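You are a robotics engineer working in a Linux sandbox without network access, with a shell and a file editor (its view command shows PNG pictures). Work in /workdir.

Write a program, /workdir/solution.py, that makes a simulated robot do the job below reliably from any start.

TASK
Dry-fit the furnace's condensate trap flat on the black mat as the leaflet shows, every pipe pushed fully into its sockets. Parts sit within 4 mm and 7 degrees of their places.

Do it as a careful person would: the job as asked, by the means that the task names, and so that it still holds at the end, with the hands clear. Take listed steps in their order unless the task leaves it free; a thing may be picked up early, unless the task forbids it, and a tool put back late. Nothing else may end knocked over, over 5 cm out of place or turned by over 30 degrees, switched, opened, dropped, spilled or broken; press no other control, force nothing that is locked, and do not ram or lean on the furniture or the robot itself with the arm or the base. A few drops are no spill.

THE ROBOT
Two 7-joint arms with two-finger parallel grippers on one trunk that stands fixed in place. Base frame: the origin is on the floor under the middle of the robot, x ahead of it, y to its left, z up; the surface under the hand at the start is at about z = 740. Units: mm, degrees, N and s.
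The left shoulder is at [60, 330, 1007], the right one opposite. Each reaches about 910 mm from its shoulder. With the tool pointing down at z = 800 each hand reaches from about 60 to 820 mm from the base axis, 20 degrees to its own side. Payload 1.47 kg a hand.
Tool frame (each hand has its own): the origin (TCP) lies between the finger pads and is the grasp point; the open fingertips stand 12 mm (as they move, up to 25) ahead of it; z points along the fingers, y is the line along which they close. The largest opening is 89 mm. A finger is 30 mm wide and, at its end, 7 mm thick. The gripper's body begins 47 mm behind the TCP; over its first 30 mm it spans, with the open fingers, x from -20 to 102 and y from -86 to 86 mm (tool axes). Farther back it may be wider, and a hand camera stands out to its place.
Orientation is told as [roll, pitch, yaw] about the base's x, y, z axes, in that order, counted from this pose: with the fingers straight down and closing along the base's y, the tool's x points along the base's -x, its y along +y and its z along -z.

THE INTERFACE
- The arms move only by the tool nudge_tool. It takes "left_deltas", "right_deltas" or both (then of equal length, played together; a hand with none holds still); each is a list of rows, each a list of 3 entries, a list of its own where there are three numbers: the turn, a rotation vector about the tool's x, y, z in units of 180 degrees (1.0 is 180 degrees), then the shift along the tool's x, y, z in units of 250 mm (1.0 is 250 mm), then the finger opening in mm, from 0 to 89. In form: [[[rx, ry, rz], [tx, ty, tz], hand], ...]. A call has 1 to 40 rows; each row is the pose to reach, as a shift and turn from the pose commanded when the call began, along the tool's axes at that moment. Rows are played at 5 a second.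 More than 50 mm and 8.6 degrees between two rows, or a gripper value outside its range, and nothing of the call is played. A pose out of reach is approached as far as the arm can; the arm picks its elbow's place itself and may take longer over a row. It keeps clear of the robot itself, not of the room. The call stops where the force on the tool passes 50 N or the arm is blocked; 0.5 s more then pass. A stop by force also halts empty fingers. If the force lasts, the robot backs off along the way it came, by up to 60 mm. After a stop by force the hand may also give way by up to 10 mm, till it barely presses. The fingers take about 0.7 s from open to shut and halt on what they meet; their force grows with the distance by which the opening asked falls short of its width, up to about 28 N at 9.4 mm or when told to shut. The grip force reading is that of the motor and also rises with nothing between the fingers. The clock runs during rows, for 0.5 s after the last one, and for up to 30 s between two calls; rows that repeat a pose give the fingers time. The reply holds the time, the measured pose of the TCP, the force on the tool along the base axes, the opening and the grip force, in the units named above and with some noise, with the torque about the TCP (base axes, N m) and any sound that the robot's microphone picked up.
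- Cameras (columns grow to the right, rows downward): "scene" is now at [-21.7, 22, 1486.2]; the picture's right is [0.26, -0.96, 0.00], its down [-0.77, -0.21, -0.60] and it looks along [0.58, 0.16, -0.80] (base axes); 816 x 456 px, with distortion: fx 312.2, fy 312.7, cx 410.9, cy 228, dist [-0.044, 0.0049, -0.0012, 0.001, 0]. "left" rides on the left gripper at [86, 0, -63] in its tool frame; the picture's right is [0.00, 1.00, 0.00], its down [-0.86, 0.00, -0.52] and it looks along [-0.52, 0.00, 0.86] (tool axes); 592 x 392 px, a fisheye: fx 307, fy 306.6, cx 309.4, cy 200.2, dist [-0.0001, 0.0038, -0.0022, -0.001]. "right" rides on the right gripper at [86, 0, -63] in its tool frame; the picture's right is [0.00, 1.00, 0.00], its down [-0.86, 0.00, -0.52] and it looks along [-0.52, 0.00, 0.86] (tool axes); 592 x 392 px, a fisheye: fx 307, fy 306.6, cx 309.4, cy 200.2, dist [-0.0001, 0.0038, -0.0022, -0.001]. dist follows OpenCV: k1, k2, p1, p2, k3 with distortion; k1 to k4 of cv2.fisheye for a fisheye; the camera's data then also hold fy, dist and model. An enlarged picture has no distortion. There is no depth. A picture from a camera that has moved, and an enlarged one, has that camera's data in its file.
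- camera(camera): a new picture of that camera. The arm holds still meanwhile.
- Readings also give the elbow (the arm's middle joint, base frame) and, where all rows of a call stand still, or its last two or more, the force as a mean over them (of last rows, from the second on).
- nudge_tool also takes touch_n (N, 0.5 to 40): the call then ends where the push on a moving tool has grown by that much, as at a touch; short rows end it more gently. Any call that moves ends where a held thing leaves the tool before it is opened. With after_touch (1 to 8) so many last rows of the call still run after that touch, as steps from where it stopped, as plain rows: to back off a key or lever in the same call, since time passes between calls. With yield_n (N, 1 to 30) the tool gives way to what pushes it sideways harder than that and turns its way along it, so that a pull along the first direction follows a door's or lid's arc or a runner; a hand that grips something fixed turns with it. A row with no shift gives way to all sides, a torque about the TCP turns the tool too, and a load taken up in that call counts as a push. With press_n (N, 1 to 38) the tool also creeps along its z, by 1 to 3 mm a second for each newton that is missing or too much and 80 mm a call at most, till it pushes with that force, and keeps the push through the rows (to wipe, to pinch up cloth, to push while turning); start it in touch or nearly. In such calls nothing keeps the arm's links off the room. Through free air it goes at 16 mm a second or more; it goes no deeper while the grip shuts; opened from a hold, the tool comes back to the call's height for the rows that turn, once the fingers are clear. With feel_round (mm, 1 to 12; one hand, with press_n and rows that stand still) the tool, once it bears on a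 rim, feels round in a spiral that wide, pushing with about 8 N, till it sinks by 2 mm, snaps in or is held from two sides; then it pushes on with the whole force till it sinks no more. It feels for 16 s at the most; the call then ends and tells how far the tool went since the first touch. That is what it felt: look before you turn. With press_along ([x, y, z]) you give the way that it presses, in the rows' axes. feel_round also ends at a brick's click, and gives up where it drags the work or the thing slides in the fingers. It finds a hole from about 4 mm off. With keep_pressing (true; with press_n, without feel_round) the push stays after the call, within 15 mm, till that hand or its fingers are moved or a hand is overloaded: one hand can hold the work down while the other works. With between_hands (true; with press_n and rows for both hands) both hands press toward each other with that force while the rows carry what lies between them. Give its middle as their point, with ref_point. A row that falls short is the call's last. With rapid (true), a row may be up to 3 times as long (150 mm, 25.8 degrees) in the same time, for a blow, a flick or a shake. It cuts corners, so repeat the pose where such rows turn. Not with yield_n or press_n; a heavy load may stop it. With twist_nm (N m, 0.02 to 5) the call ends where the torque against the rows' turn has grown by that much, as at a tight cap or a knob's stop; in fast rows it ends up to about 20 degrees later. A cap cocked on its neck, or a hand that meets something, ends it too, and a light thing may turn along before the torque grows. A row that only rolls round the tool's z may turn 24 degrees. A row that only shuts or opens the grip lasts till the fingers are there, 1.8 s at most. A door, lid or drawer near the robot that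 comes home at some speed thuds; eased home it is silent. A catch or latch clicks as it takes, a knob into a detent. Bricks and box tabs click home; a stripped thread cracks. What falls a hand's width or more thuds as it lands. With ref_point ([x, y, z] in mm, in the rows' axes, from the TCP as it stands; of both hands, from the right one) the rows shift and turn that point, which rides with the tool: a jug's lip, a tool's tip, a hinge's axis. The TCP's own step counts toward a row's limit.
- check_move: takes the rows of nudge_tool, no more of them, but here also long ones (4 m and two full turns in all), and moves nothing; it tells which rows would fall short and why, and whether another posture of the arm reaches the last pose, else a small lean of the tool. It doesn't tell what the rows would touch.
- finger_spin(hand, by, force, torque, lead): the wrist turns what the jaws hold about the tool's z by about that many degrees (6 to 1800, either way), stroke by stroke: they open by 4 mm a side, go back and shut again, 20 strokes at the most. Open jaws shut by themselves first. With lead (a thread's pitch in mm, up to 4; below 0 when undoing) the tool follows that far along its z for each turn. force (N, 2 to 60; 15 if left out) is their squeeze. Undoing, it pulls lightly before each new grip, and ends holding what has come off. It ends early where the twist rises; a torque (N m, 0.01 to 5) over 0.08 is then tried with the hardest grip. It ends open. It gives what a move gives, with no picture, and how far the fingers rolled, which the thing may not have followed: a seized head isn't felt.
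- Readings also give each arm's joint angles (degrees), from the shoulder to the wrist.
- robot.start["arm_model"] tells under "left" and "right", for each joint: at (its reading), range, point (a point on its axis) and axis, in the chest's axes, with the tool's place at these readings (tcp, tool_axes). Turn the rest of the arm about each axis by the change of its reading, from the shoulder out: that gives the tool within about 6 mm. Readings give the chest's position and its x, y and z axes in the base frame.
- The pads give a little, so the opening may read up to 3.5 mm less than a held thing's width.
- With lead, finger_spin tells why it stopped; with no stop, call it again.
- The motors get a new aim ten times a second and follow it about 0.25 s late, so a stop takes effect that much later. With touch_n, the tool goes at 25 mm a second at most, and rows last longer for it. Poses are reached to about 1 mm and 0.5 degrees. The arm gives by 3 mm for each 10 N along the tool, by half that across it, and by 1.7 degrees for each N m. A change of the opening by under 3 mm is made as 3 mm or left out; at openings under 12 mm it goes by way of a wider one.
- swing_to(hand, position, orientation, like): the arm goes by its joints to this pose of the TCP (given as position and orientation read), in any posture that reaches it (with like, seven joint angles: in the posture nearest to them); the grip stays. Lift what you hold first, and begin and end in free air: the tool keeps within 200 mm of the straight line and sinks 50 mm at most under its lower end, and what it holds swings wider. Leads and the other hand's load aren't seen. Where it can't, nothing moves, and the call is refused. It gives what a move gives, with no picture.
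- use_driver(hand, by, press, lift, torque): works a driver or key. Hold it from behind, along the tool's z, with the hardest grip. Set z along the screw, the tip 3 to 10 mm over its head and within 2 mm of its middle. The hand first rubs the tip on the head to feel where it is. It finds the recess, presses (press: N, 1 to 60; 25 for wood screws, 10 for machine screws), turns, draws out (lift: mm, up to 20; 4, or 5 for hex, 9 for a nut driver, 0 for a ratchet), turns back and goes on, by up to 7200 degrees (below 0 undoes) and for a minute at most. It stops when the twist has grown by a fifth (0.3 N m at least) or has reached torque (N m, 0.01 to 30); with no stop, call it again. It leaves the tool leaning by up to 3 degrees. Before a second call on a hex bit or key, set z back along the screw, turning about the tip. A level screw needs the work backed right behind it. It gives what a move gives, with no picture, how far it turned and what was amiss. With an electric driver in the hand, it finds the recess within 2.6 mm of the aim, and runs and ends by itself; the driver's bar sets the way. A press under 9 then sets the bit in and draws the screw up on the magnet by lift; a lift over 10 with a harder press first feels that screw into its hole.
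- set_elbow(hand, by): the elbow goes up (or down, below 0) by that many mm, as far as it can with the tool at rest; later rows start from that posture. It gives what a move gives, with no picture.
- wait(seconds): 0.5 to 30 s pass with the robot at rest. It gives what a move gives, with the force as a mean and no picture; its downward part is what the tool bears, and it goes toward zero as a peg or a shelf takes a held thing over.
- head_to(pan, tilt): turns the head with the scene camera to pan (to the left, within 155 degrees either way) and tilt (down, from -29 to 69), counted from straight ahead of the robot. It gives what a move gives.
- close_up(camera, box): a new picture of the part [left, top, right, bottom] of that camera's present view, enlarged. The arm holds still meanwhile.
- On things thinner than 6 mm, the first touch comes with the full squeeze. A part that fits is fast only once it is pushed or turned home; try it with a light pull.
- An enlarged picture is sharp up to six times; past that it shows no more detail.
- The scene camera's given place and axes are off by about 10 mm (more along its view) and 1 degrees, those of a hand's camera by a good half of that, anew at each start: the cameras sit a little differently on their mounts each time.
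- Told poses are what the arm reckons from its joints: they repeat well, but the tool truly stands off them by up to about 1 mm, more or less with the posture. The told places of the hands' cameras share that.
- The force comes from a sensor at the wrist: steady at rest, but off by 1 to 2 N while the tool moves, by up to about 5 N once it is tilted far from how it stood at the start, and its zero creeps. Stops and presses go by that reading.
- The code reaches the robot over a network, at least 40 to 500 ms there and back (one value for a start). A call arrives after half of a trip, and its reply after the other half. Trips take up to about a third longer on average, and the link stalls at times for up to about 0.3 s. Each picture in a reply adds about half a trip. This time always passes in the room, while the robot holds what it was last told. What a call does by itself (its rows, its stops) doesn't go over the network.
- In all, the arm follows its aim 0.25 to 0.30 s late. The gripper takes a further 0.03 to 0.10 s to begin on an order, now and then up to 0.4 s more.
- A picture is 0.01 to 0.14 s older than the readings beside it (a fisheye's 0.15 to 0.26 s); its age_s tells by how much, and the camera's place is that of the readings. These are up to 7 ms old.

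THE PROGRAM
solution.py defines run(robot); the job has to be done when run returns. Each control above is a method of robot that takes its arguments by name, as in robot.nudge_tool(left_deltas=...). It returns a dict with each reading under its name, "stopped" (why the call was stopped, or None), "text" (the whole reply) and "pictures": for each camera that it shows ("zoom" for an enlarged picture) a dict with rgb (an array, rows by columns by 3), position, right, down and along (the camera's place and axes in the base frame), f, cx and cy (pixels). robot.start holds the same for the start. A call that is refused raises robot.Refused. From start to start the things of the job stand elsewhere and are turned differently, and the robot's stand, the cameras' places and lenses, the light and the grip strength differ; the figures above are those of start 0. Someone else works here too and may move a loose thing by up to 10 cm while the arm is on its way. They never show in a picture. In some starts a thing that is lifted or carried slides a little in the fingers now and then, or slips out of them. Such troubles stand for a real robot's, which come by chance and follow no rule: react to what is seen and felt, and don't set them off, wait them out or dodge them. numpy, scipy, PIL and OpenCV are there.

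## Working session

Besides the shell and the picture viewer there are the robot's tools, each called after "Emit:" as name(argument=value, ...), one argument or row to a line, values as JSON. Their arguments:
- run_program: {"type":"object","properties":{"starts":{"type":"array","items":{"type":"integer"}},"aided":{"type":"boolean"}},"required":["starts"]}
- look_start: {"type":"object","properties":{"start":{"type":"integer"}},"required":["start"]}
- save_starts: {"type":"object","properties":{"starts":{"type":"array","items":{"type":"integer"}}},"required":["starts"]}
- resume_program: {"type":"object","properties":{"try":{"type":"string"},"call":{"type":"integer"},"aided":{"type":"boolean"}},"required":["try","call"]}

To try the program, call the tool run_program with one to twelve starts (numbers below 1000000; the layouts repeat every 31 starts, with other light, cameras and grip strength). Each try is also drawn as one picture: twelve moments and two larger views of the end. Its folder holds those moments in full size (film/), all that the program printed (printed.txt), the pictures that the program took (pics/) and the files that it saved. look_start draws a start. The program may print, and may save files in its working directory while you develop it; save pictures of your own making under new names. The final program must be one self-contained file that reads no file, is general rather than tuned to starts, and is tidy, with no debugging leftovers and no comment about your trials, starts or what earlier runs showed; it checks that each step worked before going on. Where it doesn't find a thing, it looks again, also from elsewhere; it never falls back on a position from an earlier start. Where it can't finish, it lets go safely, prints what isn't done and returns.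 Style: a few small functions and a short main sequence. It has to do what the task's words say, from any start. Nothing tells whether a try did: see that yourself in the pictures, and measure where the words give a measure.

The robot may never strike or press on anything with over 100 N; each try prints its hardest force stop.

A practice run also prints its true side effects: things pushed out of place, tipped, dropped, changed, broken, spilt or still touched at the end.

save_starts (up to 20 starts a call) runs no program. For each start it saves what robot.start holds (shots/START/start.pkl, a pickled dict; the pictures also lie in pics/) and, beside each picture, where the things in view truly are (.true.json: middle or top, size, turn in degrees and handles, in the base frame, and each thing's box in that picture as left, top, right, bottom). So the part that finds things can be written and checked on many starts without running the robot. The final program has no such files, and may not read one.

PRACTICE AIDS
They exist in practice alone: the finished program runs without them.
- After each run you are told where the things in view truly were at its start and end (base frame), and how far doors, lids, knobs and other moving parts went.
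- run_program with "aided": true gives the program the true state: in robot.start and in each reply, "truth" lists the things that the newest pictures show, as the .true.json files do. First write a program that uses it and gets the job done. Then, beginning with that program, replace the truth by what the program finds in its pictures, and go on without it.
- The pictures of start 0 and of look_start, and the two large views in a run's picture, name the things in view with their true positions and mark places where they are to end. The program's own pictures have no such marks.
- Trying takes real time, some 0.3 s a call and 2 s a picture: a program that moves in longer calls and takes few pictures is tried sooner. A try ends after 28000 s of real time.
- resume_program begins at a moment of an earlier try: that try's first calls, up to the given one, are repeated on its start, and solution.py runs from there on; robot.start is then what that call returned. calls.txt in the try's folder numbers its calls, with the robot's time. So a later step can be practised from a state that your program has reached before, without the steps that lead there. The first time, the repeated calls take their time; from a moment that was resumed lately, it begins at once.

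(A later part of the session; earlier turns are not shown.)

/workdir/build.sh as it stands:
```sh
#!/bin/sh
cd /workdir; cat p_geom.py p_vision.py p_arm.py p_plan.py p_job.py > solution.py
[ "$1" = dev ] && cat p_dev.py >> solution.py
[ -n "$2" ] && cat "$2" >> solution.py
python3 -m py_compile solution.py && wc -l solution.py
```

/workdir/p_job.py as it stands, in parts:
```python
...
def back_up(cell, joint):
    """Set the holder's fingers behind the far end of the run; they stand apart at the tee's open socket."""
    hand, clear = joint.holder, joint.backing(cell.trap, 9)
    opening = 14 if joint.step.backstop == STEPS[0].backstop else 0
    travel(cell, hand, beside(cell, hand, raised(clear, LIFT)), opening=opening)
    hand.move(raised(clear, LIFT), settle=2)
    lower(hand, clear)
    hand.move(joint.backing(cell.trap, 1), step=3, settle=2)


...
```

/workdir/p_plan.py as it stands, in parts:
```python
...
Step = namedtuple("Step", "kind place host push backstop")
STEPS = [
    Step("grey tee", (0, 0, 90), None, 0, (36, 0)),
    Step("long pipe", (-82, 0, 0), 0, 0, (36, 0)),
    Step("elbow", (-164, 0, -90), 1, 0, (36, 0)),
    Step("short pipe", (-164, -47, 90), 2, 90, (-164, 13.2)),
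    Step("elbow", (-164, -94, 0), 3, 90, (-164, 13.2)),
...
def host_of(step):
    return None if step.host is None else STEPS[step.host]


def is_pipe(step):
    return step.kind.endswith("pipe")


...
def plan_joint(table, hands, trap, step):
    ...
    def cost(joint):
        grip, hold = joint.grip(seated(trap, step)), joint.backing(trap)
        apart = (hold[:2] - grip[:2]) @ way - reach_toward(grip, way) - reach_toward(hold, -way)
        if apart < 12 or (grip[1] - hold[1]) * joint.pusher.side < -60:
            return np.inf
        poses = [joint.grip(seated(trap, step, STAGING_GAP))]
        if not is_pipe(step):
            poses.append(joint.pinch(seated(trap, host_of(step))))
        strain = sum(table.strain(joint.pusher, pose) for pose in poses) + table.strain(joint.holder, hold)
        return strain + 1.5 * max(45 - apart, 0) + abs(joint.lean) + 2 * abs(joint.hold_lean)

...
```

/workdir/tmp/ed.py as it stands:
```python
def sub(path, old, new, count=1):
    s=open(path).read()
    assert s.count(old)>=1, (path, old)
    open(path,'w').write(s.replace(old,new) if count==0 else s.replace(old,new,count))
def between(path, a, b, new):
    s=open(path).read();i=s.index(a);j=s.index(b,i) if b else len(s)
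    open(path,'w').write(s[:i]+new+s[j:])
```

```bash
cd /workdir && python3 - <<'E'
import sys;sys.path.insert(0,'tmp')
from ed import *
sub('p_plan.py','Step("grey tee", (0, 0, 90), None, 0, (36, 0))','Step("grey tee", (0, 0, 90), None, 0, (82, 0))')
sub('p_plan.py','        if not is_pipe(step):\n            poses.append','        if host_of(step) and not is_pipe(step):\n            poses.append')
sub('p_job.py','joint.step.backstop == STEPS[0].backstop','joint.step.backstop == STEPS[1].backstop')
E
./build.sh dev && export OMP_NUM_THREADS=1 && (timeout 560 python3 tmp/mock.py 3 > tmp/m3.txt 2>&1 & timeout 560 python3 tmp/mock.py 5 0.1 > tmp/m5.txt 2>&1; wait); tail -n 5 tmp/m3.txt tmp/m5.txt; grep -n "TROUBLE\|MOCK\|SEARCH\|INSPECT\|BRUSH\|UNCOVER" tmp/mock/3/log.txt tmp/mock/5/log.txt | cut -c1-200
```

```text
1451 solution.py
==> tmp/m3.txt <==
MOCK 3 OK 14 t1417 edge 293 [669.8 188.5   3.3] {' carry': 17}

==> tmp/m5.txt <==
MOCK 5 OK 14 t1481 edge 401 [854.8  85.5  -8.6] {'slip out': 1, 'TROUBLE': 1, 'SEARCH': 1, ' carry': 17}
tmp/mock/3/log.txt:186:[722 t1411] INSPECT {0: 0.1, 4: 0.4, 8: 0.3, 11: 0.2, 12: 0.2, 13: 0.0}
tmp/mock/5/log.txt:51:[209 t418] MOCK slip out elbow
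tmp/mock/5/log.txt:53:[209 t420] TROUBLE in carry the left hand was stopped: the held thing left the tool
tmp/mock/5/log.txt:54:[211 t426] SEARCH ()
tmp/mock/5/log.txt:195:[749 t1475] INSPECT {0: 0.3, 4: 0.1, 8: 0.2, 11: 0.1, 12: 0.1, 13: 0.2}
```

Emit:
run_program(
  starts=[1,2,3,4,6,7,8,9,10,12],
  aided=true,
)

```text
start 1: the program ran to its end; ended at 1757 s after 730 calls; force stops 0; side effects: none; picture: runs/023_start1/film.png
truly, at the start (base frame, mm): grey trap tee middle [493.0, -104.0, 757.0], turned 136.0 degrees; long drain pipe middle [452.0, 472.0, 753.0], turned -73.0 degrees; trap elbow middle [455.0, 15.0, 757.0], turned 121.0 degrees; short drain pipe middle [524.0, 268.0, 753.0], turned -96.0 degrees; trap elbow middle [398.0, -343.0, 757.0], turned -157.0 degrees; medium drain pipe middle [480.0, 398.0, 753.0], turned -75.0 degrees; white trap tee middle [577.0, -451.0, 757.0], turned -130.0 degrees; medium drain pipe middle [430.0, 273.0, 753.0], turned -95.0 degrees; short drain pipe middle [619.0, 355.0, 753.0], turned -101.0 degrees; hose barb middle [518.0, -301.0, 757.0], turned -85.0 degrees; short drain pipe middle [714.0, 435.0, 753.0], turned -56.0 degrees; cleanout cap middle [588.0, -232.0, 757.0], turned -70.0 degrees; short drain pipe middle [704.0, 235.0, 753.0], turned 12.0 degrees; threaded adapter middle [590.0, -321.0, 757.0], turned -60.0 degrees; leaflet middle [773.0, -31.0, 873.0], turned -89.0 degrees
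truly, at the end (base frame, mm): grey trap tee middle [549.0, 55.0, 757.0], turned 89.0 degrees; long drain pipe middle [467.0, 47.0, 756.0], turned -92.0 degrees; trap elbow middle [394.0, 39.0, 757.0], turned -91.0 degrees; short drain pipe middle [383.0, 2.0, 756.0], turned 178.0 degrees; trap elbow middle [392.0, -36.0, 757.0], turned -2.0 degrees; medium drain pipe middle [569.0, -48.0, 755.0], turned 89.0 degrees; white trap tee middle [506.0, -57.0, 757.0], turned -91.0 degrees; medium drain pipe middle [444.0, -46.0, 756.0], turned -91.0 degrees; short drain pipe middle [619.0, 355.0, 753.0], turned -101.0 degrees; hose barb middle [518.0, -301.0, 757.0], turned -85.0 degrees; short drain pipe middle [714.0, 435.0, 753.0], turned -56.0 degrees; cleanout cap middle [588.0, -232.0, 757.0], turned -70.0 degrees; short drain pipe middle [506.0, -97.0, 755.0], turned 143.0 degrees; threaded adapter middle [590.0, -321.0, 757.0], turned -60.0 degrees
Not done: no way to move the short pipe. Parts that are not fitted: 5.

start 2: the program ran to its end; ended at 2121 s after 971 calls; force stops 0; side effects: none; picture: runs/023_start2/film.png
truly, at the start (base frame, mm): grey trap tee middle [514.0, -33.0, 757.0], turned -14.0 degrees; long drain pipe middle [459.0, 397.0, 753.0], turned -84.0 degrees; trap elbow middle [474.0, -154.0, 757.0], turned -118.0 degrees; short drain pipe middle [608.0, 244.0, 753.0], turned -105.0 degrees; trap elbow middle [606.0, -473.0, 757.0], turned 42.0 degrees; medium drain pipe middle [442.0, 347.0, 753.0], turned -87.0 degrees; white trap tee middle [606.0, -161.0, 757.0], turned -180.0 degrees; medium drain pipe middle [510.0, 154.0, 753.0], turned -104.0 degrees; short drain pipe middle [503.0, 238.0, 753.0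], turned -99.0 degrees; hose barb middle [583.0, -387.0, 757.0], turned -56.0 degrees; short drain pipe middle [670.0, 354.0, 753.0], turned -98.0 degrees; cleanout cap middle [589.0, -308.0, 757.0], turned -104.0 degrees; short drain pipe middle [749.0, 222.0, 753.0], turned 7.0 degrees; threaded adapter middle [516.0, -255.0, 757.0], turned -94.0 degrees
truly, at the end (base frame, mm): grey trap tee middle [547.0, 57.0, 757.0], turned 89.0 degrees; long drain pipe middle [465.0, 49.0, 756.0], turned -91.0 degrees; trap elbow middle [393.0, 41.0, 757.0], turned -91.0 degrees; short drain pipe middle [505.0, -93.0, 756.0], turned 179.0 degrees; trap elbow middle [391.0, -35.0, 757.0], turned -2.0 degrees; medium drain pipe middle [568.0, -47.0, 755.0], turned -91.0 degrees; white trap tee middle [505.0, -56.0, 757.0], turned -91.0 degrees; medium drain pipe middle [443.0, -46.0, 756.0], turned -91.0 degrees; short drain pipe middle [382.0, 3.0, 756.0], turned 179.0 degrees; hose barb middle [504.0, -128.0, 757.0], turned 93.0 degrees; short drain pipe middle [594.0, 47.0, 756.0], turned -91.0 degrees; cleanout cap middle [617.0, 46.0, 757.0], turned -91.0 degrees; short drain pipe middle [548.0, 95.0, 756.0], turned -3.0 degrees; threaded adapter middle [549.0, 129.0, 757.0], turned 83.0 degrees

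start 3: the program ran to its end; ended at 2326 s after 1097 calls; force stops 0; side effects: none; picture: runs/023_start3/film.png
truly, at the start (base frame, mm): grey trap tee middle [735.0, 57.0, 757.0], turned -12.0 degrees; long drain pipe middle [598.0, 527.0, 753.0], turned -106.0 degrees; trap elbow middle [537.0, 133.0, 757.0], turned 16.0 degrees; short drain pipe middle [715.0, 355.0, 753.0], turned -111.0 degrees; trap elbow middle [649.0, -34.0, 757.0], turned -104.0 degrees; medium drain pipe middle [494.0, 402.0, 753.0], turned -64.0 degrees; white trap tee middle [618.0, -392.0, 757.0], turned -155.0 degrees; medium drain pipe middle [618.0, 286.0, 753.0], turned -64.0 degrees; short drain pipe middle [713.0, 422.0, 753.0], turned -92.0 degrees; hose barb middle [626.0, -191.0, 757.0], turned -70.0 degrees; short drain pipe middle [609.0, 424.0, 753.0], turned -109.0 degrees; cleanout cap middle [809.0, -64.0, 757.0], turned -125.0 degrees; short drain pipe middle [722.0, 277.0, 753.0], turned 18.0 degrees; threaded adapter middle [830.0, -201.0, 757.0], turned -77.0 degrees
truly, at the end (base frame, mm): grey trap tee middle [644.0, 55.0, 757.0], turned 91.0 degrees; long drain pipe middle [562.0, 44.0, 756.0], turned -89.0 degrees; trap elbow middle [490.0, 34.0, 757.0], turned -89.0 degrees; short drain pipe middle [606.0, -98.0, 756.0], turned -179.0 degrees; trap elbow middle [491.0, -41.0, 757.0], turned 0.0 degrees; medium drain pipe middle [669.0, -51.0, 755.0], turned -90.0 degrees; white trap tee middle [606.0, -61.0, 757.0], turned -90.0 degrees; medium drain pipe middle [544.0, -51.0, 756.0], turned -90.0 degrees; short drain pipe middle [691.0, 46.0, 756.0], turned -89.0 degrees; hose barb middle [607.0, -133.0, 757.0], turned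 118.0 degrees; short drain pipe middle [644.0, 93.0, 756.0], turned -180.0 degrees; cleanout cap middle [715.0, 46.0, 757.0], turned -89.0 degrees; short drain pipe middle [481.0, -4.0, 756.0], turned -169.0 degrees; threaded adapter middle [644.0, 128.0, 757.0], turned 89.0 degrees

start 4: the program ran to its end; ended at 2005 s after 1058 calls; force stops 0; side effects: none; picture: runs/023_start4/film.png
truly, at the start (base frame, mm): grey trap tee middle [737.0, -203.0, 757.0], turned 149.0 degrees; long drain pipe middle [412.0, 459.0, 753.0], turned -93.0 degrees; trap elbow middle [694.0, -33.0, 757.0], turned -100.0 degrees; short drain pipe middle [574.0, 338.0, 753.0], turned -97.0 degrees; trap elbow middle [525.0, -138.0, 757.0], turned 97.0 degrees; medium drain pipe middle [492.0, 402.0, 753.0], turned -103.0 degrees; white trap tee middle [593.0, 101.0, 757.0], turned 74.0 degrees; medium drain pipe middle [571.0, 263.0, 753.0], turned -63.0 degrees; short drain pipe middle [610.0, 394.0, 753.0], turned -108.0 degrees; hose barb middle [442.0, -297.0, 757.0], turned -108.0 degrees; short drain pipe middle [708.0, 481.0, 753.0], turned -108.0 degrees; cleanout cap middle [612.0, -159.0, 757.0], turned -89.0 degrees; short drain pipe middle [662.0, 311.0, 753.0], turned 12.0 degrees; threaded adapter middle [522.0, -209.0, 757.0], turned -118.0 degrees
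truly, at the end (base frame, mm): grey trap tee middle [541.0, 52.0, 757.0], turned 89.0 degrees; long drain pipe middle [459.0, 43.0, 756.0], turned -90.0 degrees; trap elbow middle [387.0, -41.0, 757.0], turned -1.0 degrees; short drain pipe middle [377.0, -3.0, 756.0], turned -180.0 degrees; trap elbow middle [387.0, 34.0, 757.0], turned -90.0 degrees; medium drain pipe middle [565.0, -53.0, 755.0], turned -91.0 degrees; white trap tee middle [502.0, -62.0, 757.0], turned -91.0 degrees; medium drain pipe middle [439.0, -51.0, 756.0], turned -91.0 degrees; short drain pipe middle [542.0, 91.0, 756.0], turned 178.0 degrees; hose barb middle [500.0, -134.0, 757.0], turned 87.0 degrees; short drain pipe middle [588.0, 42.0, 756.0], turned -91.0 degrees; cleanout cap middle [612.0, 41.0, 757.0], turned -91.0 degrees; short drain pipe middle [501.0, -99.0, 756.0], turned -1.0 degrees; threaded adapter middle [543.0, 125.0, 757.0], turned 85.0 degrees

start 6: the program ran to its end; ended at 2036 s after 962 calls; force stops 0; side effects: none; picture: runs/023_start6/film.png
truly, at the start (base frame, mm): grey trap tee middle [606.0, 114.0, 757.0], turned -166.0 degrees; long drain pipe middle [502.0, 404.0, 753.0], turned -85.0 degrees; trap elbow middle [434.0, -71.0, 757.0], turned -51.0 degrees; short drain pipe middle [637.0, 192.0, 753.0], turned -98.0 degrees; trap elbow middle [695.0, -199.0, 757.0], turned -49.0 degrees; medium drain pipe middle [457.0, 319.0, 753.0], turned -85.0 degrees; white trap tee middle [454.0, 68.0, 757.0], turned -133.0 degrees; medium drain pipe middle [465.0, 257.0, 753.0], turned -103.0 degrees; short drain pipe middle [592.0, 292.0, 753.0], turned -66.0 degrees; hose barb middle [605.0, -357.0, 757.0], turned -84.0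 degrees; short drain pipe middle [672.0, 321.0, 753.0], turned -87.0 degrees; cleanout cap middle [537.0, -146.0, 757.0], turned -73.0 degrees; short drain pipe middle [715.0, 227.0, 753.0], turned -4.0 degrees; threaded adapter middle [580.0, -245.0, 757.0], turned -60.0 degrees
truly, at the end (base frame, mm): grey trap tee middle [550.0, 54.0, 757.0], turned 92.0 degrees; long drain pipe middle [468.0, 42.0, 756.0], turned -88.0 degrees; trap elbow middle [395.0, 30.0, 757.0], turned -88.0 degrees; short drain pipe middle [387.0, -8.0, 756.0], turned -178.0 degrees; trap elbow middle [398.0, -45.0, 757.0], turned 2.0 degrees; medium drain pipe middle [577.0, -48.0, 755.0], turned -87.0 degrees; white trap tee middle [514.0, -60.0, 757.0], turned -87.0 degrees; medium drain pipe middle [451.0, -53.0, 756.0], turned -88.0 degrees; short drain pipe middle [549.0, 92.0, 756.0], turned 1.0 degrees; hose barb middle [517.0, -133.0, 757.0], turned 110.0 degrees; short drain pipe middle [597.0, 45.0, 756.0], turned -88.0 degrees; cleanout cap middle [620.0, 46.0, 757.0], turned -88.0 degrees; short drain pipe middle [515.0, -98.0, 756.0], turned 4.0 degrees; threaded adapter middle [549.0, 127.0, 757.0], turned 83.0 degrees

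start 7: the program ran to its end; ended at 2298 s after 1139 calls; force stops 0; side effects: none; picture: runs/023_start7/film.png
truly, at the start (base frame, mm): grey trap tee middle [636.0, 218.0, 757.0], turned -120.0 degrees; long drain pipe middle [597.0, 553.0, 753.0], turned -100.0 degrees; trap elbow middle [645.0, 108.0, 757.0], turned -24.0 degrees; short drain pipe middle [729.0, 277.0, 753.0], turned -86.0 degrees; trap elbow middle [560.0, -313.0, 757.0], turned 170.0 degrees; medium drain pipe middle [554.0, 466.0, 753.0], turned -107.0 degrees; white trap tee middle [636.0, -10.0, 757.0], turned 31.0 degrees; medium drain pipe middle [526.0, 333.0, 753.0], turned -112.0 degrees; short drain pipe middle [670.0, 402.0, 753.0], turned -125.0 degrees; hose barb middle [663.0, -226.0, 757.0], turned -87.0 degrees; short drain pipe middle [833.0, 529.0, 753.0], turned -76.0 degrees; cleanout cap middle [768.0, -6.0, 757.0], turned -106.0 degrees; short drain pipe middle [794.0, 370.0, 753.0], turned -20.0 degrees; threaded adapter middle [653.0, -111.0, 757.0], turned -63.0 degrees
truly, at the end (base frame, mm): grey trap tee middle [642.0, 53.0, 757.0], turned 90.0 degrees; long drain pipe middle [560.0, 43.0, 756.0], turned -90.0 degrees; trap elbow middle [488.0, 34.0, 757.0], turned -90.0 degrees; short drain pipe middle [477.0, -4.0, 756.0], turned 178.0 degrees; trap elbow middle [486.0, -42.0, 757.0], turned -1.0 degrees; medium drain pipe middle [663.0, -51.0, 755.0], turned -90.0 degrees; white trap tee middle [601.0, -61.0, 757.0], turned -90.0 degrees; medium drain pipe middle [539.0, -52.0, 756.0], turned -90.0 degrees; short drain pipe middle [643.0, 91.0, 756.0], turned 179.0 degrees; hose barb middle [600.0, -133.0, 757.0], turned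 -89.0 degrees; short drain pipe middle [689.0, 43.0, 756.0], turned -90.0 degrees; cleanout cap middle [712.0, 43.0, 757.0], turned -90.0 degrees; short drain pipe middle [600.0, -98.0, 756.0], turned 179.0 degrees; threaded adapter middle [643.0, 125.0, 757.0], turned 86.0 degrees

start 8: the program ran to its end; ended at 3257 s after 1550 calls; force stops 0; side effects: none; picture: runs/023_start8/film.png
truly, at the start (base frame, mm): grey trap tee middle [614.0, 145.0, 757.0], turned -56.0 degrees; long drain pipe middle [475.0, 451.0, 753.0], turned -112.0 degrees; trap elbow middle [468.0, -4.0, 757.0], turned -25.0 degrees; short drain pipe middle [544.0, 280.0, 753.0], turned -115.0 degrees; trap elbow middle [482.0, -119.0, 757.0], turned 141.0 degrees; medium drain pipe middle [514.0, 363.0, 753.0], turned -58.0 degrees; white trap tee middle [656.0, 19.0, 757.0], turned -131.0 degrees; medium drain pipe middle [419.0, 179.0, 753.0], turned -79.0 degrees; short drain pipe middle [612.0, 355.0, 753.0], turned -63.0 degrees; hose barb middle [432.0, -274.0, 757.0], turned -92.0 degrees; short drain pipe middle [732.0, 409.0, 753.0], turned -75.0 degrees; cleanout cap middle [564.0, -221.0, 757.0], turned -64.0 degrees; short drain pipe middle [644.0, 260.0, 753.0], turned 9.0 degrees; threaded adapter middle [732.0, -333.0, 757.0], turned -99.0 degrees
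truly, at the end (base frame, mm): grey trap tee middle [655.0, 180.0, 757.0], turned 88.0 degrees; long drain pipe middle [572.0, 173.0, 756.0], turned -92.0 degrees; trap elbow middle [388.0, -47.0, 757.0], turned 2.0 degrees; short drain pipe middle [377.0, -10.0, 756.0], turned -177.0 degrees; trap elbow middle [500.0, 165.0, 757.0], turned -92.0 degrees; medium drain pipe middle [567.0, -58.0, 755.0], turned -91.0 degrees; white trap tee middle [504.0, -66.0, 757.0], turned -92.0 degrees; medium drain pipe middle [441.0, -56.0, 756.0], turned -90.0 degrees; short drain pipe middle [489.0, 240.0, 753.0], turned 6.0 degrees; hose barb middle [501.0, -139.0, 757.0], turned -91.0 degrees; short drain pipe middle [702.0, 169.0, 756.0], turned -91.0 degrees; cleanout cap middle [647.0, 55.0, 752.0], turned -62.0 degrees; short drain pipe middle [502.0, -104.0, 756.0], turned -2.0 degrees; threaded adapter middle [532.0, 215.0, 757.0], turned 59.0 degrees
Not done: the grey tee is not where it was. Parts that are not fitted: 14.

start 9: the program ran to its end; ended at 1721 s after 904 calls; force stops 0; side effects: none; picture: runs/023_start9/film.png
truly, at the start (base frame, mm): grey trap tee middle [587.0, 241.0, 757.0], turned -143.0 degrees; long drain pipe middle [657.0, 533.0, 753.0], turned -98.0 degrees; trap elbow middle [507.0, -124.0, 757.0], turned 114.0 degrees; short drain pipe middle [697.0, 281.0, 753.0], turned -110.0 degrees; trap elbow middle [596.0, -366.0, 757.0], turned 45.0 degrees; medium drain pipe middle [527.0, 403.0, 753.0], turned -98.0 degrees; white trap tee middle [689.0, 6.0, 757.0], turned 78.0 degrees; medium drain pipe middle [576.0, 329.0, 753.0], turned -82.0 degrees; short drain pipe middle [706.0, 344.0, 753.0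], turned -65.0 degrees; hose barb middle [626.0, -233.0, 757.0], turned -121.0 degrees; short drain pipe middle [672.0, 412.0, 753.0], turned -82.0 degrees; cleanout cap middle [770.0, -162.0, 757.0], turned -113.0 degrees; short drain pipe middle [809.0, 345.0, 753.0], turned 34.0 degrees; threaded adapter middle [719.0, -297.0, 757.0], turned -109.0 degrees
truly, at the end (base frame, mm): grey trap tee middle [642.0, 55.0, 757.0], turned 90.0 degrees; long drain pipe middle [560.0, 46.0, 756.0], turned -90.0 degrees; trap elbow middle [487.0, 36.0, 757.0], turned -91.0 degrees; short drain pipe middle [476.0, -1.0, 756.0], turned 177.0 degrees; trap elbow middle [484.0, -39.0, 757.0], turned -2.0 degrees; medium drain pipe middle [661.0, -48.0, 755.0], turned -89.0 degrees; white trap tee middle [599.0, -59.0, 757.0], turned -89.0 degrees; medium drain pipe middle [536.0, -49.0, 756.0], turned -90.0 degrees; short drain pipe middle [599.0, -96.0, 756.0], turned -179.0 degrees; hose barb middle [600.0, -131.0, 757.0], turned 91.0 degrees; short drain pipe middle [689.0, 46.0, 756.0], turned -90.0 degrees; cleanout cap middle [712.0, 46.0, 757.0], turned -90.0 degrees; short drain pipe middle [642.0, 93.0, 756.0], turned 180.0 degrees; threaded adapter middle [642.0, 127.0, 757.0], turned 88.0 degrees

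start 10: the program ran to its end; ended at 2152 s after 1005 calls; force stops 0; side effects: none; picture: runs/023_start10/film.png
truly, at the start (base frame, mm): grey trap tee middle [391.0, -100.0, 757.0], turned -76.0 degrees; long drain pipe middle [504.0, 359.0, 753.0], turned -77.0 degrees; trap elbow middle [583.0, -227.0, 757.0], turned -15.0 degrees; short drain pipe middle [606.0, 67.0, 753.0], turned -88.0 degrees; trap elbow middle [446.0, -244.0, 757.0], turned -146.0 degrees; medium drain pipe middle [404.0, 236.0, 753.0], turned -89.0 degrees; white trap tee middle [495.0, -65.0, 757.0], turned 77.0 degrees; medium drain pipe middle [435.0, 91.0, 753.0], turned -92.0 degrees; short drain pipe middle [607.0, 259.0, 753.0], turned -55.0 degrees; hose barb middle [454.0, -393.0, 757.0], turned -89.0 degrees; short drain pipe middle [508.0, 203.0, 753.0], turned -118.0 degrees; cleanout cap middle [639.0, -296.0, 757.0], turned -68.0 degrees; short drain pipe middle [643.0, 178.0, 753.0], turned 2.0 degrees; threaded adapter middle [740.0, -388.0, 757.0], turned -112.0 degrees
truly, at the end (base frame, mm): grey trap tee middle [543.0, 60.0, 757.0], turned 92.0 degrees; long drain pipe middle [461.0, 47.0, 756.0], turned -88.0 degrees; trap elbow middle [391.0, -41.0, 757.0], turned 1.0 degrees; short drain pipe middle [591.0, 52.0, 756.0], turned -88.0 degrees; trap elbow middle [390.0, 35.0, 757.0], turned -87.0 degrees; medium drain pipe middle [444.0, -49.0, 756.0], turned -88.0 degrees; white trap tee middle [507.0, -56.0, 757.0], turned -88.0 degrees; medium drain pipe middle [569.0, -44.0, 755.0], turned -88.0 degrees; short drain pipe middle [542.0, 97.0, 756.0], turned 2.0 degrees; hose barb middle [510.0, -129.0, 757.0], turned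 93.0 degrees; short drain pipe middle [381.0, -3.0, 756.0], turned -179.0 degrees; cleanout cap middle [614.0, 52.0, 757.0], turned -89.0 degrees; short drain pipe middle [508.0, -93.0, 756.0], turned -177.0 degrees; threaded adapter middle [541.0, 131.0, 757.0], turned 97.0 degrees

start 12: the program ran to its end; ended at 957 s after 480 calls; force stops 0; side effects: none; picture: runs/023_start12/film.png
truly, at the start (base frame, mm): grey trap tee middle [683.0, 51.0, 757.0], turned -161.0 degrees; long drain pipe middle [533.0, 410.0, 753.0], turned -83.0 degrees; trap elbow middle [565.0, -458.0, 757.0], turned 111.0 degrees; short drain pipe middle [697.0, 253.0, 753.0], turned -107.0 degrees; trap elbow middle [726.0, -125.0, 757.0], turned 52.0 degrees; medium drain pipe middle [548.0, 350.0, 753.0], turned -92.0 degrees; white trap tee middle [591.0, -160.0, 757.0], turned 8.0 degrees; medium drain pipe middle [582.0, 288.0, 753.0], turned -87.0 degrees; short drain pipe middle [686.0, 312.0, 753.0], turned -88.0 degrees; hose barb middle [625.0, -369.0, 757.0], turned -116.0 degrees; short drain pipe middle [792.0, 422.0, 753.0], turned -64.0 degrees; cleanout cap middle [778.0, -260.0, 757.0], turned -115.0 degrees; short drain pipe middle [753.0, 339.0, 753.0], turned 7.0 degrees; threaded adapter middle [671.0, -267.0, 757.0], turned -67.0 degrees
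truly, at the end (base frame, mm): grey trap tee middle [647.0, 56.0, 757.0], turned 89.0 degrees; long drain pipe middle [565.0, 47.0, 756.0], turned -91.0 degrees; trap elbow middle [492.0, -36.0, 757.0], turned 0.0 degrees; short drain pipe middle [482.0, 1.0, 756.0], turned -180.0 degrees; trap elbow middle [492.0, 38.0, 757.0], turned -90.0 degrees; medium drain pipe middle [669.0, -47.0, 755.0], turned -90.0 degrees; white trap tee middle [606.0, -57.0, 757.0], turned -90.0 degrees; medium drain pipe middle [544.0, -46.0, 756.0], turned -90.0 degrees; short drain pipe middle [606.0, -101.0, 755.0], turned -179.0 degrees; hose barb middle [625.0, -369.0, 757.0], turned -116.0 degrees; short drain pipe middle [792.0, 422.0, 753.0], turned -64.0 degrees; cleanout cap middle [778.0, -260.0, 757.0], turned -115.0 degrees; short drain pipe middle [684.0, 213.0, 753.0], turned 6.0 degrees; threaded adapter middle [671.0, -267.0, 757.0], turned -67.0 degrees
Not done: the left hand was stopped: stopped in row 1 (left hand): the held thing left the tool; the commanded pose is now the measured one. Parts that are not fitted: 5.
```

```bash
cd /workdir && for s in 1 2 3 4 6 7 8 9 10 12; do echo "== $s"; grep "TROUBLE\|SEARCH\|INSPECT\|BRUSH\|UNCOVER" runs/023_start$s/log.txt | cut -c1-170 | head -24; grep "TRUE" runs/023_start$s/log.txt | tail -1 | cut -c1-330; done
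```

```text
== 1
[127 t301]  BRUSH l [353.7  47.3] -1.1322204391066595
[341 t723]  BRUSH l [537.  -47.9] 178.48106384483404
[464 t958] TROUBLE in carry the left hand was stopped: stopped in row 9 (left hand): the held thing left the tool; the commanded pose is now the measured one
[465 t963] SEARCH ()
[528 t1106] TROUBLE in join no way to move the short pipe
[530 t1126] SEARCH ()
[552 t1173] TROUBLE in join no way to move the short pipe
[552 t1173] SEARCH ()
[574 t1245] TROUBLE in join no way to move the short pipe
[574 t1245] SEARCH ()
[596 t1316] TROUBLE in join no way to move the short pipe
[596 t1316] SEARCH ()
[618 t1388] TROUBLE in join no way to move the short pipe
[618 t1388] SEARCH ()
[640 t1461] TROUBLE in join no way to move the short pipe
[640 t1461] SEARCH ()
[663 t1536] TROUBLE in join no way to move the short pipe
[663 t1536] SEARCH ()
[685 t1607] TROUBLE in join no way to move the short pipe
[685 t1607] SEARCH ()
[708 t1682] TROUBLE in join no way to move the short pipe
[708 t1682] SEARCH ()
[730 t1756] TROUBLE in join no way to move the short pipe
[528 t1106]      TRUE worst 2.2 G-frame 2.1 frame err [0.5 1.2 0.4] | 0:-0.2,0.2,0 1:-0.3,-0.0,-1z756 2:0.2,-0.2,0 3:0.0,0.6,-1z756 4:0.4,0.5,-1 5:-0.4,-0.4,0z756 6:-0.2,-0.6,0 7:2.1,-0.8,-36z755 8:0.6,-1.4,0z755
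== 2
[84 t231] TROUBLE in push_home the left hand met something on its way down
[90 t247] SEARCH ()
[116 t321] TROUBLE in join the trap was not where it had been
[117 t327] SEARCH ()
[467 t1058] TROUBLE in push_home what the left hand holds has caught
[473 t1075] SEARCH ()
[970 t2115] INSPECT {0: 0.6, 4: 1.1, 8: 0.9, 11: 0.8, 12: 0.2, 13: 0.5}
[970 t2115]      TRUE worst 1.2 G-frame 1.3 frame err [-0.5 -0.4 -0.1] | 0:0.1,-0.1,-0 1:-0.1,0.2,-0z756 2:-0.5,0.7,-0 3:0.2,0.1,-0z756 4:0.5,0.4,-1 5:-0.3,1.1,-0z756 6:-0.2,0.4,-0 7:0.1,-0.4,-0z756 8:0.7,0.1,-0z755 9:0.6,0.3,-2z756 10:0.1,-0.3,-0z756 11:1.1,-0.4,-6 12:0.1,0.3,-0 13:0.2,0.8,4
== 3
[321 t704] TROUBLE in push_home what the right hand holds has caught
[327 t719] SEARCH ()
[622 t1329] TROUBLE in push_home the right hand did not reach its goal
[627 t1341] SEARCH ()
[784 t1661] TROUBLE in push_home the right hand did not reach its goal
[789 t1675] SEARCH ()
[903 t1915] TROUBLE in push_home the right hand did not reach its goal
[909 t1931] SEARCH ()
[1042 t2212] INSPECT {0: 0.8, 4: 0.9, 8: 2.0, 11: 3.5, 12: 2.1, 13: 2.1}
[1071 t2269] INSPECT {0: 1.2, 4: 1.4, 8: 2.4, 11: 1.5, 12: 4.2, 13: 2.5}
[1096 t2322] INSPECT {0: 0.0, 4: 0.7, 8: 1.7, 11: 1.5, 12: 0.8, 13: 1.7}
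[1096 t2322]      TRUE worst 5.2 G-frame 6.4 frame err [-0.3  1.1  0.1] | 0:0.1,0.7,0 1:0.3,0.2,0z756 2:0.1,0.5,0 3:0.0,-0.3,10z756 4:-0.3,-0.1,-1 5:0.8,0.6,-1z756 6:0.8,1.5,-1 7:1.2,-0.4,0z756 8:1.8,1.8,-1z755 9:1.4,0.2,-1z756 10:-0.3,-1.0,0z756 11:2.9,0.2,-2 12:0.7,-0.7,0 13:2.6,4.5,27
== 4
[135 t302]  BRUSH r [353.1  49.3] -0.685783887999433
[172 t369] TROUBLE in push_home what the right hand holds has caught
[178 t382] SEARCH ()
[302 t628]  BRUSH r [374.7 -73.8] 88.79950525691697
[872 t1664]  BRUSH r [ 503.  -149.1] 90.44340877202615
[936 t1772] INSPECT {0: 0.2, 4: 1.2, 8: 2.0, 11: 4.4, 12: 0.9, 13: 1.8}
[964 t1823] INSPECT {0: 2.3, 4: 1.1, 8: 1.7, 11: 2.2, 12: 1.2, 13: 2.0}
[981 t1861] INSPECT {0: 2.0, 4: 1.5, 8: 1.1, 11: 3.6, 12: 1.7, 13: 1.4}
[1012 t1914] INSPECT {0: 3.0, 4: 1.8, 8: 1.2, 11: 0.7, 12: 2.0, 13: 1.2}
[1032 t1956] INSPECT {0: 0.3, 4: 1.4, 8: 1.2, 11: 0.9, 12: 2.1, 13: 1.8}
[1057 t2001] INSPECT {0: 1.0, 4: 0.7, 8: 0.9, 11: 1.7, 12: 0.8, 13: 0.9}
[1057 t2001]      TRUE worst 2.3 G-frame 3.9 frame err [ 0.5 -1.3 -0.2] | 0:0.9,-0.1,-1 1:0.7,0.1,0z756 2:0.4,0.3,0 3:-0.6,0.4,0z756 4:-0.1,0.0,-1 5:-0.1,0.0,-1z756 6:1.0,0.9,-1 7:0.7,-0.1,-1z756 8:1.9,1.3,-1z755 9:1.6,0.0,-2z756 10:-0.7,0.1,-1z756 11:2.1,-0.0,-5 12:0.3,1.0,-1 13:0.7,0.1,-3
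== 6
[351 t774]  BRUSH l [541.2 -50.9] 181.32533438790531
[934 t1970] INSPECT {0: 1.1, 4: 3.4, 8: 1.6, 11: 1.6, 12: 0.7, 13: 0.6}
[961 t2031] INSPECT {0: 0.9, 4: 1.2, 8: 1.2, 11: 1.8, 12: 0.8, 13: 0.8}
[961 t2031]      TRUE worst 2.5 G-frame 3.3 frame err [ 0.5 -3.1 -0.1] | 0:-0.4,-0.2,0 1:-0.0,0.1,0z756 2:1.1,0.1,0 3:0.3,0.5,0z756 4:0.4,0.4,0 5:0.0,0.3,0z756 6:0.6,-0.4,1 7:0.3,-0.6,2z756 8:2.1,-0.7,1z755 9:0.5,0.5,-1z756 10:0.0,1.0,0z756 11:2.1,0.0,-9 12:0.1,0.7,0 13:0.9,2.3,18
== 7
[195 t425] TROUBLE in push_home what the right hand holds has caught
[201 t438] SEARCH ()
[275 t600] TROUBLE in carry the left hand did not get a grip
[277 t604] SEARCH ()
[713 t1464] TROUBLE in push_home the right hand did not reach its goal
[718 t1477] SEARCH ()
[1052 t2114] INSPECT {0: 1.7, 4: 1.8, 8: 1.9, 11: 4.1, 12: 2.2, 13: 1.4}
[1074 t2159] INSPECT {0: 0.2, 4: 1.6, 8: 2.3, 11: 0.5, 12: 1.8, 13: 1.4}
[1100 t2213] INSPECT {0: 0.9, 4: 0.6, 8: 0.6, 11: 0.8, 12: 2.4, 13: 1.0}
[1123 t2259] INSPECT {0: 2.3, 4: 1.2, 8: 0.7, 11: 1.3, 12: 0.4, 13: 0.6}
[1138 t2294] INSPECT {0: 0.8, 4: 1.5, 8: 0.8, 11: 1.1, 12: 0.7, 13: 0.8}
[1138 t2294]      TRUE worst 1.7 G-frame 2.2 frame err [ 0.3 -0.8 -0.2] | 0:-0.4,0.4,0 1:-0.4,-0.3,0z756 2:-0.7,0.0,0 3:0.7,0.4,-2z756 4:1.2,1.0,-1 5:-0.1,1.4,0z756 6:-0.1,0.4,0 7:0.1,0.9,-1z756 8:-0.1,-0.2,0z755 9:1.1,1.2,-1z756 10:0.4,-0.3,0z756 11:1.6,0.3,-4 12:0.4,-0.4,0 13:0.1,1.0,1
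== 8
[177 t384] TROUBLE in push_home what the right hand holds has caught
[183 t398] SEARCH ()
[240 t518] TROUBLE in push_home what the right hand holds has caught
[246 t532] SEARCH ()
[362 t784] TROUBLE in thread the right hand did not get a grip
[366 t794] SEARCH ()
[390 t861] TROUBLE in measure the elbow was not where it had been
[391 t865] SEARCH ()
[1031 t2072] TROUBLE in faults the trap was not where it had been
[1032 t2076] SEARCH ()
[1054 t2123]  UNCOVER [357. 108.]
[1056 t2137]  UNCOVER [541.5  58.8]
[1058 t2141]  BRUSH l [464.9  47.5] 0
[1068 t2163]  UNCOVER [541.2  54.7]
[1080 t2185] TROUBLE in examine the cap is not where it was
[1081 t2189] SEARCH ()
[1103 t2236]  UNCOVER [357.4 107.6]
[1105 t2249]  UNCOVER [441.9 -56.1]
[1108 t2256]  BRUSH r [444.  -53.8] 0
[1114 t2273]  BRUSH r [443.2 -53.5] 110
[1123 t2290]  BRUSH r [443.6 -53.5] -110
[1129 t2303]  BRUSH r [443.1 -53.7] 55
[1135 t2322]  BRUSH r [443.7 -53.5] -55
[1141 t2336]  UNCOVER [ 520.  -586.7]
[1029 t2069]      TRUE worst 8.5 G-frame 15.2 frame err [ 5.2 -7.7 -3. ] | 0:-0.5,6.1,2 1:-0.2,4.4,2z756 2:-0.3,1.6,1 3:-1.1,-0.8,-0z756 4:-0.7,0.6,-2 5:0.4,2.4,-3z756 6:-0.3,6.2,-2 7:5.9,2.0,-2z756 8:1.4,8.4,-1z755 9:7.8,-0.4,2z756 10:1.2,-7.4,1z756 11:8.4,-0.1,6 12:1.2,-7.3,1 13:5.9,3.2,-0
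== 9
[535 t1024] TROUBLE in push_home the right hand did not reach its goal
[541 t1039] SEARCH ()
[615 t1196]  BRUSH l [644.4 144.3] -90.71784540764236
[853 t1610] INSPECT {0: 2.4, 4: 1.3, 8: 6.0, 11: 3.3, 12: 4.5, 13: 5.9}
[875 t1659] INSPECT {0: 2.1, 4: 0.5, 8: 0.7, 11: 1.8, 12: 3.0, 13: 11.1}
[903 t1717] INSPECT {0: 0.6, 4: 1.5, 8: 1.8, 11: 0.6, 12: 1.3, 13: 0.8}
[903 t1717]      TRUE worst 2.3 G-frame 4.0 frame err [-0.1  1.3  0.1] | 0:-1.3,0.0,0 1:-1.3,0.1,0z756 2:-0.7,-0.7,-1 3:0.6,0.4,-3z756 4:0.9,2.0,-2 5:-2.0,1.1,0z756 6:-1.2,0.9,1 7:0.6,0.6,1z756 8:-1.0,-0.9,1z755 9:0.7,0.9,0z756 10:1.3,-1.1,0z756 11:1.2,0.3,-2 12:1.2,-1.3,0 13:0.6,-0.3,1
== 10
[63 t181] TROUBLE in carry the left hand was stopped: stopped in row 7 (left hand): the held thing left the tool; the commanded pose is now the measured one
[64 t185] SEARCH ()
[92 t263] TROUBLE in carry the left hand did not get a grip
[94 t269] SEARCH ()
[203 t522]  BRUSH r [354.1  45. ] 0.10935704408907267
[459 t1035]  BRUSH l [538.2 -49.2] 180.21156356324295
[927 t1988] INSPECT {0: 0.5, 4: 0.9, 8: 4.4, 11: 3.6, 12: 2.3, 13: 3.1}
[950 t2038] INSPECT {0: 0.9, 4: 1.3, 8: 0.7, 11: 2.1, 12: 0.7, 13: 4.7}
[982 t2102] INSPECT {0: 0.5, 4: 1.1, 8: 0.9, 11: 2.8, 12: 1.2, 13: 1.1}
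[1004 t2147] INSPECT {0: 0.0, 4: 1.3, 8: 0.7, 11: 0.7, 12: 0.5, 13: 0.7}
[1004 t2147]      TRUE worst 1.6 G-frame 2.0 frame err [ 0.2  0.9 -0. ] | 0:0.1,0.8,0 1:0.5,0.3,0z756 2:-0.2,0.3,1 3:-0.1,0.2,-1z756 4:0.8,1.3,-1 5:-0.8,1.0,0z756 6:-0.1,0.5,0 7:0.2,0.3,1z756 8:0.3,0.3,0z755 9:0.5,0.2,0z756 10:0.6,-0.9,0z756 11:1.1,1.2,5 12:0.6,-0.1,-1 13:1.3,-0.2,1
== 12
[51 t149] TROUBLE in carry the left hand was stopped: stopped in row 8 (left hand): the held thing left the tool; the commanded pose is now the measured one
[52 t152] SEARCH ()
[477 t951] TROUBLE in carry the left hand was stopped: stopped in row 4 (left hand): the held thing left the tool; the commanded pose is now the measured one
[469 t935]      TRUE worst 6.1 G-frame 7.2 frame err [0.8 0.9 0.2] | 0:0.2,0.6,-0 1:0.1,0.4,-0z756 2:0.8,0.2,1 3:-0.5,0.6,1z756 4:-0.9,-0.2,1 5:-0.1,-1.2,1z756 6:-0.0,-0.6,1 7:6.1,-0.5,2z755 8:0.9,-1.6,1z755
```

```bash
cd /workdir && tail -12 runs/023_start12/log.txt | cut -c1-260; tail -14 runs/023_start12/trace.txt | cut -c1-200; echo; sed -n '/^\[45[0-9] /,/^\[531 /p' runs/023_start1/log.txt | cut -c1-260
```

```text
[466 t932]   push_home ok
[469 t935]   measure r trap [647.9  46.6  -0.4] | 0:0.6,-1.0,-0.9 6:0.1,-0.3,0.0 8:-0.1,-0.4,0.0
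[469 t935]      TRUE worst 6.1 G-frame 7.2 frame err [0.8 0.9 0.2] | 0:0.2,0.6,-0 1:0.1,0.4,-0z756 2:0.8,0.2,1 3:-0.5,0.6,1z756 4:-0.9,-0.2,1 5:-0.1,-1.2,1z756 6:-0.0,-0.6,1 7:6.1,-0.5,2z755 8:0.9,-1.6,1z755
[469 t935] STEP 9 short pipe
[469 t935]  joint l (180, 16, 0, 9)
[472 t942]  examine l short pipe [752.9 339.   96.9] s1.00 err[-0.1 -0.  -0.1] z753.0 tilt90
[472 t942]  carry l short pipe w 26 [752.9 339.  767.5 276.9   0. ] -> [648.5 123.6 767.5 269.6   0. ]
[477 t951]   reply: stopped in row 4 (left hand): the held thing left the tool; the commanded pose is now the measured one
[477 t951] TROUBLE in carry the left hand was stopped: stopped in row 4 (left hand): the held thing left the tool; the commanded pose is now the measured one
[478 t952]   reply: stopped in row 1 (left hand): the held thing left the tool; the commanded pose is now the measured one
[478 t952] PRINT Not done: the left hand was stopped: stopped in row 1 (left hand): the held thing left the tool; the commanded pose is now the measured one. Parts that are not fitted: 5.
[480 t957] END
467 932.7 r 2 [678.3, -47.7, 811.0] [-0.1, 8.0, 179.5] F [0.1, -0.2, -0.5] M [0.05, 0.03, 0.01] o 38.9 0.1 | [381.2, 419.8, 1000.8] [0.1, -0.3, 179.8] [-0.5, -0.3, 0.0] q [28, 46, -4, 79, -1, 48, 27]
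468 934.7 r 7 [621.8, -47.9, 854.0] [0.1, 14.7, 179.8] F [0.4, 0.2, -0.3] M [-0.02, 0.05, -0.01] o 88.8 0.1 | [381.2, 419.8, 1000.8] [0.1, -0.3, 179.8] [-0.5, -0.3, 0.2] q [34, 29, -7, 101, -6, 37, 34
469 camera
470 938.8 r 11 [379.1, -419.1, 999.5] [0.0, 0.3, -179.9] F [0.4, -0.3, 0.1] M [0.06, 0.08, 0.0] o 88.8 0.0 | [381.1, 420.3, 1000.6] [0.1, -0.3, 179.8] [-0.6, -0.1, 0.2] q [13, -32, -24, 138, -13, 71, 
471 942.4 l 15 [737.6, 379.5, 854.6] [-0.3, 15.0, 112.2] F [-0.5, -0.2, 0.7] M [0.08, -0.06, 0.01] o 88.8 0.0 | [379.1, -419.2, 999.5] [0.0, 0.4, -179.9] [0.4, -0.1, -0.1] q [3, 47, -19, 71, 32, 64, -
472 camera
473 944.5 l 3 [752.8, 338.7, 812.3] [0.1, -0.1, 96.8] F [0.3, -0.7, 0.3] M [0.13, 0.05, 0.0] o 38.3 0.1 | [379.1, -419.1, 999.6] [0.0, 0.4, -179.9] [0.3, -0.1, -0.1] q [10, 58, -21, 57, 19, 68, -92]
474 946.9 l 1 [752.9, 339.1, 767.5] [0.1, 0.0, 96.9] F [-0.6, 0.1, -0.3] M [0.02, -0.08, 0.0] o 38.3 0.0 | [379.2, -418.9, 999.6] [0.0, 0.4, -179.9] [0.4, -0.1, 0.0] q [10, 61, -20, 58, 19, 63, -92]
475 948.3 l 2 [753.2, 338.9, 767.8] [0.0, 0.0, 96.9] F [-0.5, 0.1, -0.2] M [0.02, -0.1, 0.0] o 25.9 27.5 | [379.2, -418.9, 999.6] [0.0, 0.4, -179.9] [0.4, -0.2, 0.0] q [10, 61, -20, 58, 19, 63, -92]
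476 949.5 l 3 [752.5, 339.3, 811.9] [0.1, 0.0, 96.9] F [-0.2, -0.1, -0.3] M [0.04, -0.03, 0.0] o 25.9 27.5 | [379.2, -418.9, 999.6] [0.0, 0.3, -179.9] [0.4, -0.1, 0.0] q [11, 58, -22, 57, 20, 68, -92]
477 951.3 l 4 [700.8, 231.4, 813.8] [-0.1, 0.1, 93.7] F [-0.7, 0.1, 0.4] M [0.01, -0.11, 0.0] o 14.3 0.1 | [379.0, -419.1, 999.5] [0.0, 0.4, -179.9] [0.3, -0.2, 0.0] q [23, 46, -21, 78, 18, 59, -87]
478 952.2 l 12 [677.0, 244.8, 827.6] [0.0, 0.1, 100.0] F [-0.2, -0.5, 0.4] M [0.09, -0.03, 0.0] o 14.3 0.0 | [379.0, -419.2, 999.6] [0.0, 0.3, -179.9] [0.4, -0.1, -0.2] q [25, 40, -23, 86, 17, 57, -82
479 955.1 l 11 [380.4, 420.4, 999.8] [-0.1, -0.1, -179.8] F [-0.5, -0.1, 0.2] M [0.03, -0.07, -0.01] o 14.3 0.1 | [379.0, -419.0, 999.5] [0.0, 0.3, -179.9] [0.2, -0.1, 0.0] q [22, -34, -31, 137, -17, 
480 swing_to

[451 t934]   push_home ok
[454 t937]   measure r trap [546.3  46.9  -0.2] | 5:0.4,0.0,0.5 6:0.3,-0.3,0.2 7:0.5,-0.5,-0.2
[454 t937]      TRUE worst 1.5 G-frame 2.1 frame err [-2.5  1.8  1.3] | 0:-0.1,0.2,1 1:-0.3,-0.3,-0z756 2:0.3,-0.6,1 3:0.5,0.5,-1z756 4:1.1,0.1,1 5:-0.2,-0.1,2z756 6:-0.3,-1.5,2 7:-0.8,-1.0,-72z756
[454 t937] STEP 8 medium pipe
[454 t937]  joint l (0, 0, 0, 0)
[457 t944]  examine l medium pipe [479.4 398.2  15.2] s0.99 err[-0.6  0.2  0.2] z753.0 tilt90
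[457 t944]  carry l medium pipe w 26 [479.4 398.2 767.5  15.2   0. ] -> [597.9 -47.3 767.5 179.8   0. ]
[464 t958]   reply: stopped in row 9 (left hand): the held thing left the tool; the commanded pose is now the measured one
[464 t958] TROUBLE in carry the left hand was stopped: stopped in row 9 (left hand): the held thing left the tool; the commanded pose is now the measured one
[465 t963] SEARCH ()
[487 t1009]  found 7 loose 8 laid
[487 t1009] STEP 8 medium pipe
[487 t1009]  joint l (0, 0, 0, 0)
[489 t1030]  examine l medium pipe [633.4 134.9  60.4] s1.00 err[0.4 0.9 0.4] z753.0 tilt90
[489 t1030]  carry l medium pipe w 26 [618.  107.7 771.   60.4 -19. ] -> [566.7 -47.2 771.   -0.2 -19. ]
[508 t1063]   measure l trap [548.2  47.1  -0.8] | 8:29.0,-0.7,1.2
[508 t1063]      TRUE worst 1.5 G-frame 2.1 frame err [-0.5  2.   0.7] | 0:-0.1,0.2,1 1:-0.3,-0.3,-0z756 2:0.3,-0.6,1 3:0.5,0.5,-1z756 4:1.1,0.1,1 5:-0.2,-0.1,2z756 6:-0.3,-1.5,2 7:-0.8,-1.0,-72z756 8:29.7,-3.2,3z753
[520 t1090]   squeezed: pusher 3.4 holder 3.4 N, holder at -1.6
[525 t1102]   push_home ok
[528 t1106]   measure l trap [549.2  46.3  -1. ] | 8:-1.2,-0.2,-0.2
[528 t1106]      TRUE worst 2.2 G-frame 2.1 frame err [0.5 1.2 0.4] | 0:-0.2,0.2,0 1:-0.3,-0.0,-1z756 2:0.2,-0.2,0 3:0.0,0.6,-1z756 4:0.4,0.5,-1 5:-0.4,-0.4,0z756 6:-0.2,-0.6,0 7:2.1,-0.8,-36z755 8:0.6,-1.4,0z755
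[528 t1106] STEP 9 short pipe
[528 t1106]  joint l (180, 16, 0, 9)
[528 t1106] TROUBLE in join no way to move the short pipe
[530 t1126] SEARCH ()
[552 t1173]  found 6 loose 9 laid
[552 t1173] STEP 9 short pipe
[552 t1173]  joint l (180, 16, 0, 9)
[552 t1173] TROUBLE in join no way to move the short pipe
[552 t1173] SEARCH ()
[574 t1245]  found 7 loose 9 laid
[574 t1245] STEP 9 short pipe
[574 t1245]  joint l (180, 16, 0, 9)
[574 t1245] TROUBLE in join no way to move the short pipe
[574 t1245] SEARCH ()
[596 t1316]  found 6 loose 9 laid
[596 t1316] STEP 9 short pipe
[596 t1316]  joint l (180, 16, 0, 9)
[596 t1316] TROUBLE in join no way to move the short pipe
[596 t1316] SEARCH ()
[618 t1388]  found 6 loose 9 laid
[618 t1388] STEP 9 short pipe
[618 t1388]  joint l (180, 16, 0, 9)
[618 t1388] TROUBLE in join no way to move the short pipe
[618 t1388] SEARCH ()
[640 t1461]  found 6 loose 9 laid
[640 t1461] STEP 9 short pipe
[640 t1461]  joint l (180, 16, 0, 9)
[640 t1461] TROUBLE in join no way to move the short pipe
[640 t1461] SEARCH ()
[663 t1536]  found 7 loose 9 laid
[663 t1536] STEP 9 short pipe
[663 t1536]  joint l (180, 16, 0, 9)
[663 t1536] TROUBLE in join no way to move the short pipe
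[663 t1536] SEARCH ()
[685 t1607]  found 6 loose 9 laid
[685 t1607] STEP 9 short pipe
[685 t1607]  joint l (180, 16, 0, 9)
[685 t1607] TROUBLE in join no way to move the short pipe
[685 t1607] SEARCH ()
[708 t1682]  found 7 loose 9 laid
[708 t1682] STEP 9 short pipe
[708 t1682]  joint l (180, 16, 0, 9)
[708 t1682] TROUBLE in join no way to move the short pipe
[708 t1682] SEARCH ()
[730 t1756]  found 6 loose 9 laid
[730 t1756] STEP 9 short pipe
[730 t1756]  joint l (180, 16, 0, 9)
[730 t1756] TROUBLE in join no way to move the short pipe
[730 t1756] PRINT Not done: no way to move the short pipe. Parts that are not fitted: 5.
[730 t1756] END
```

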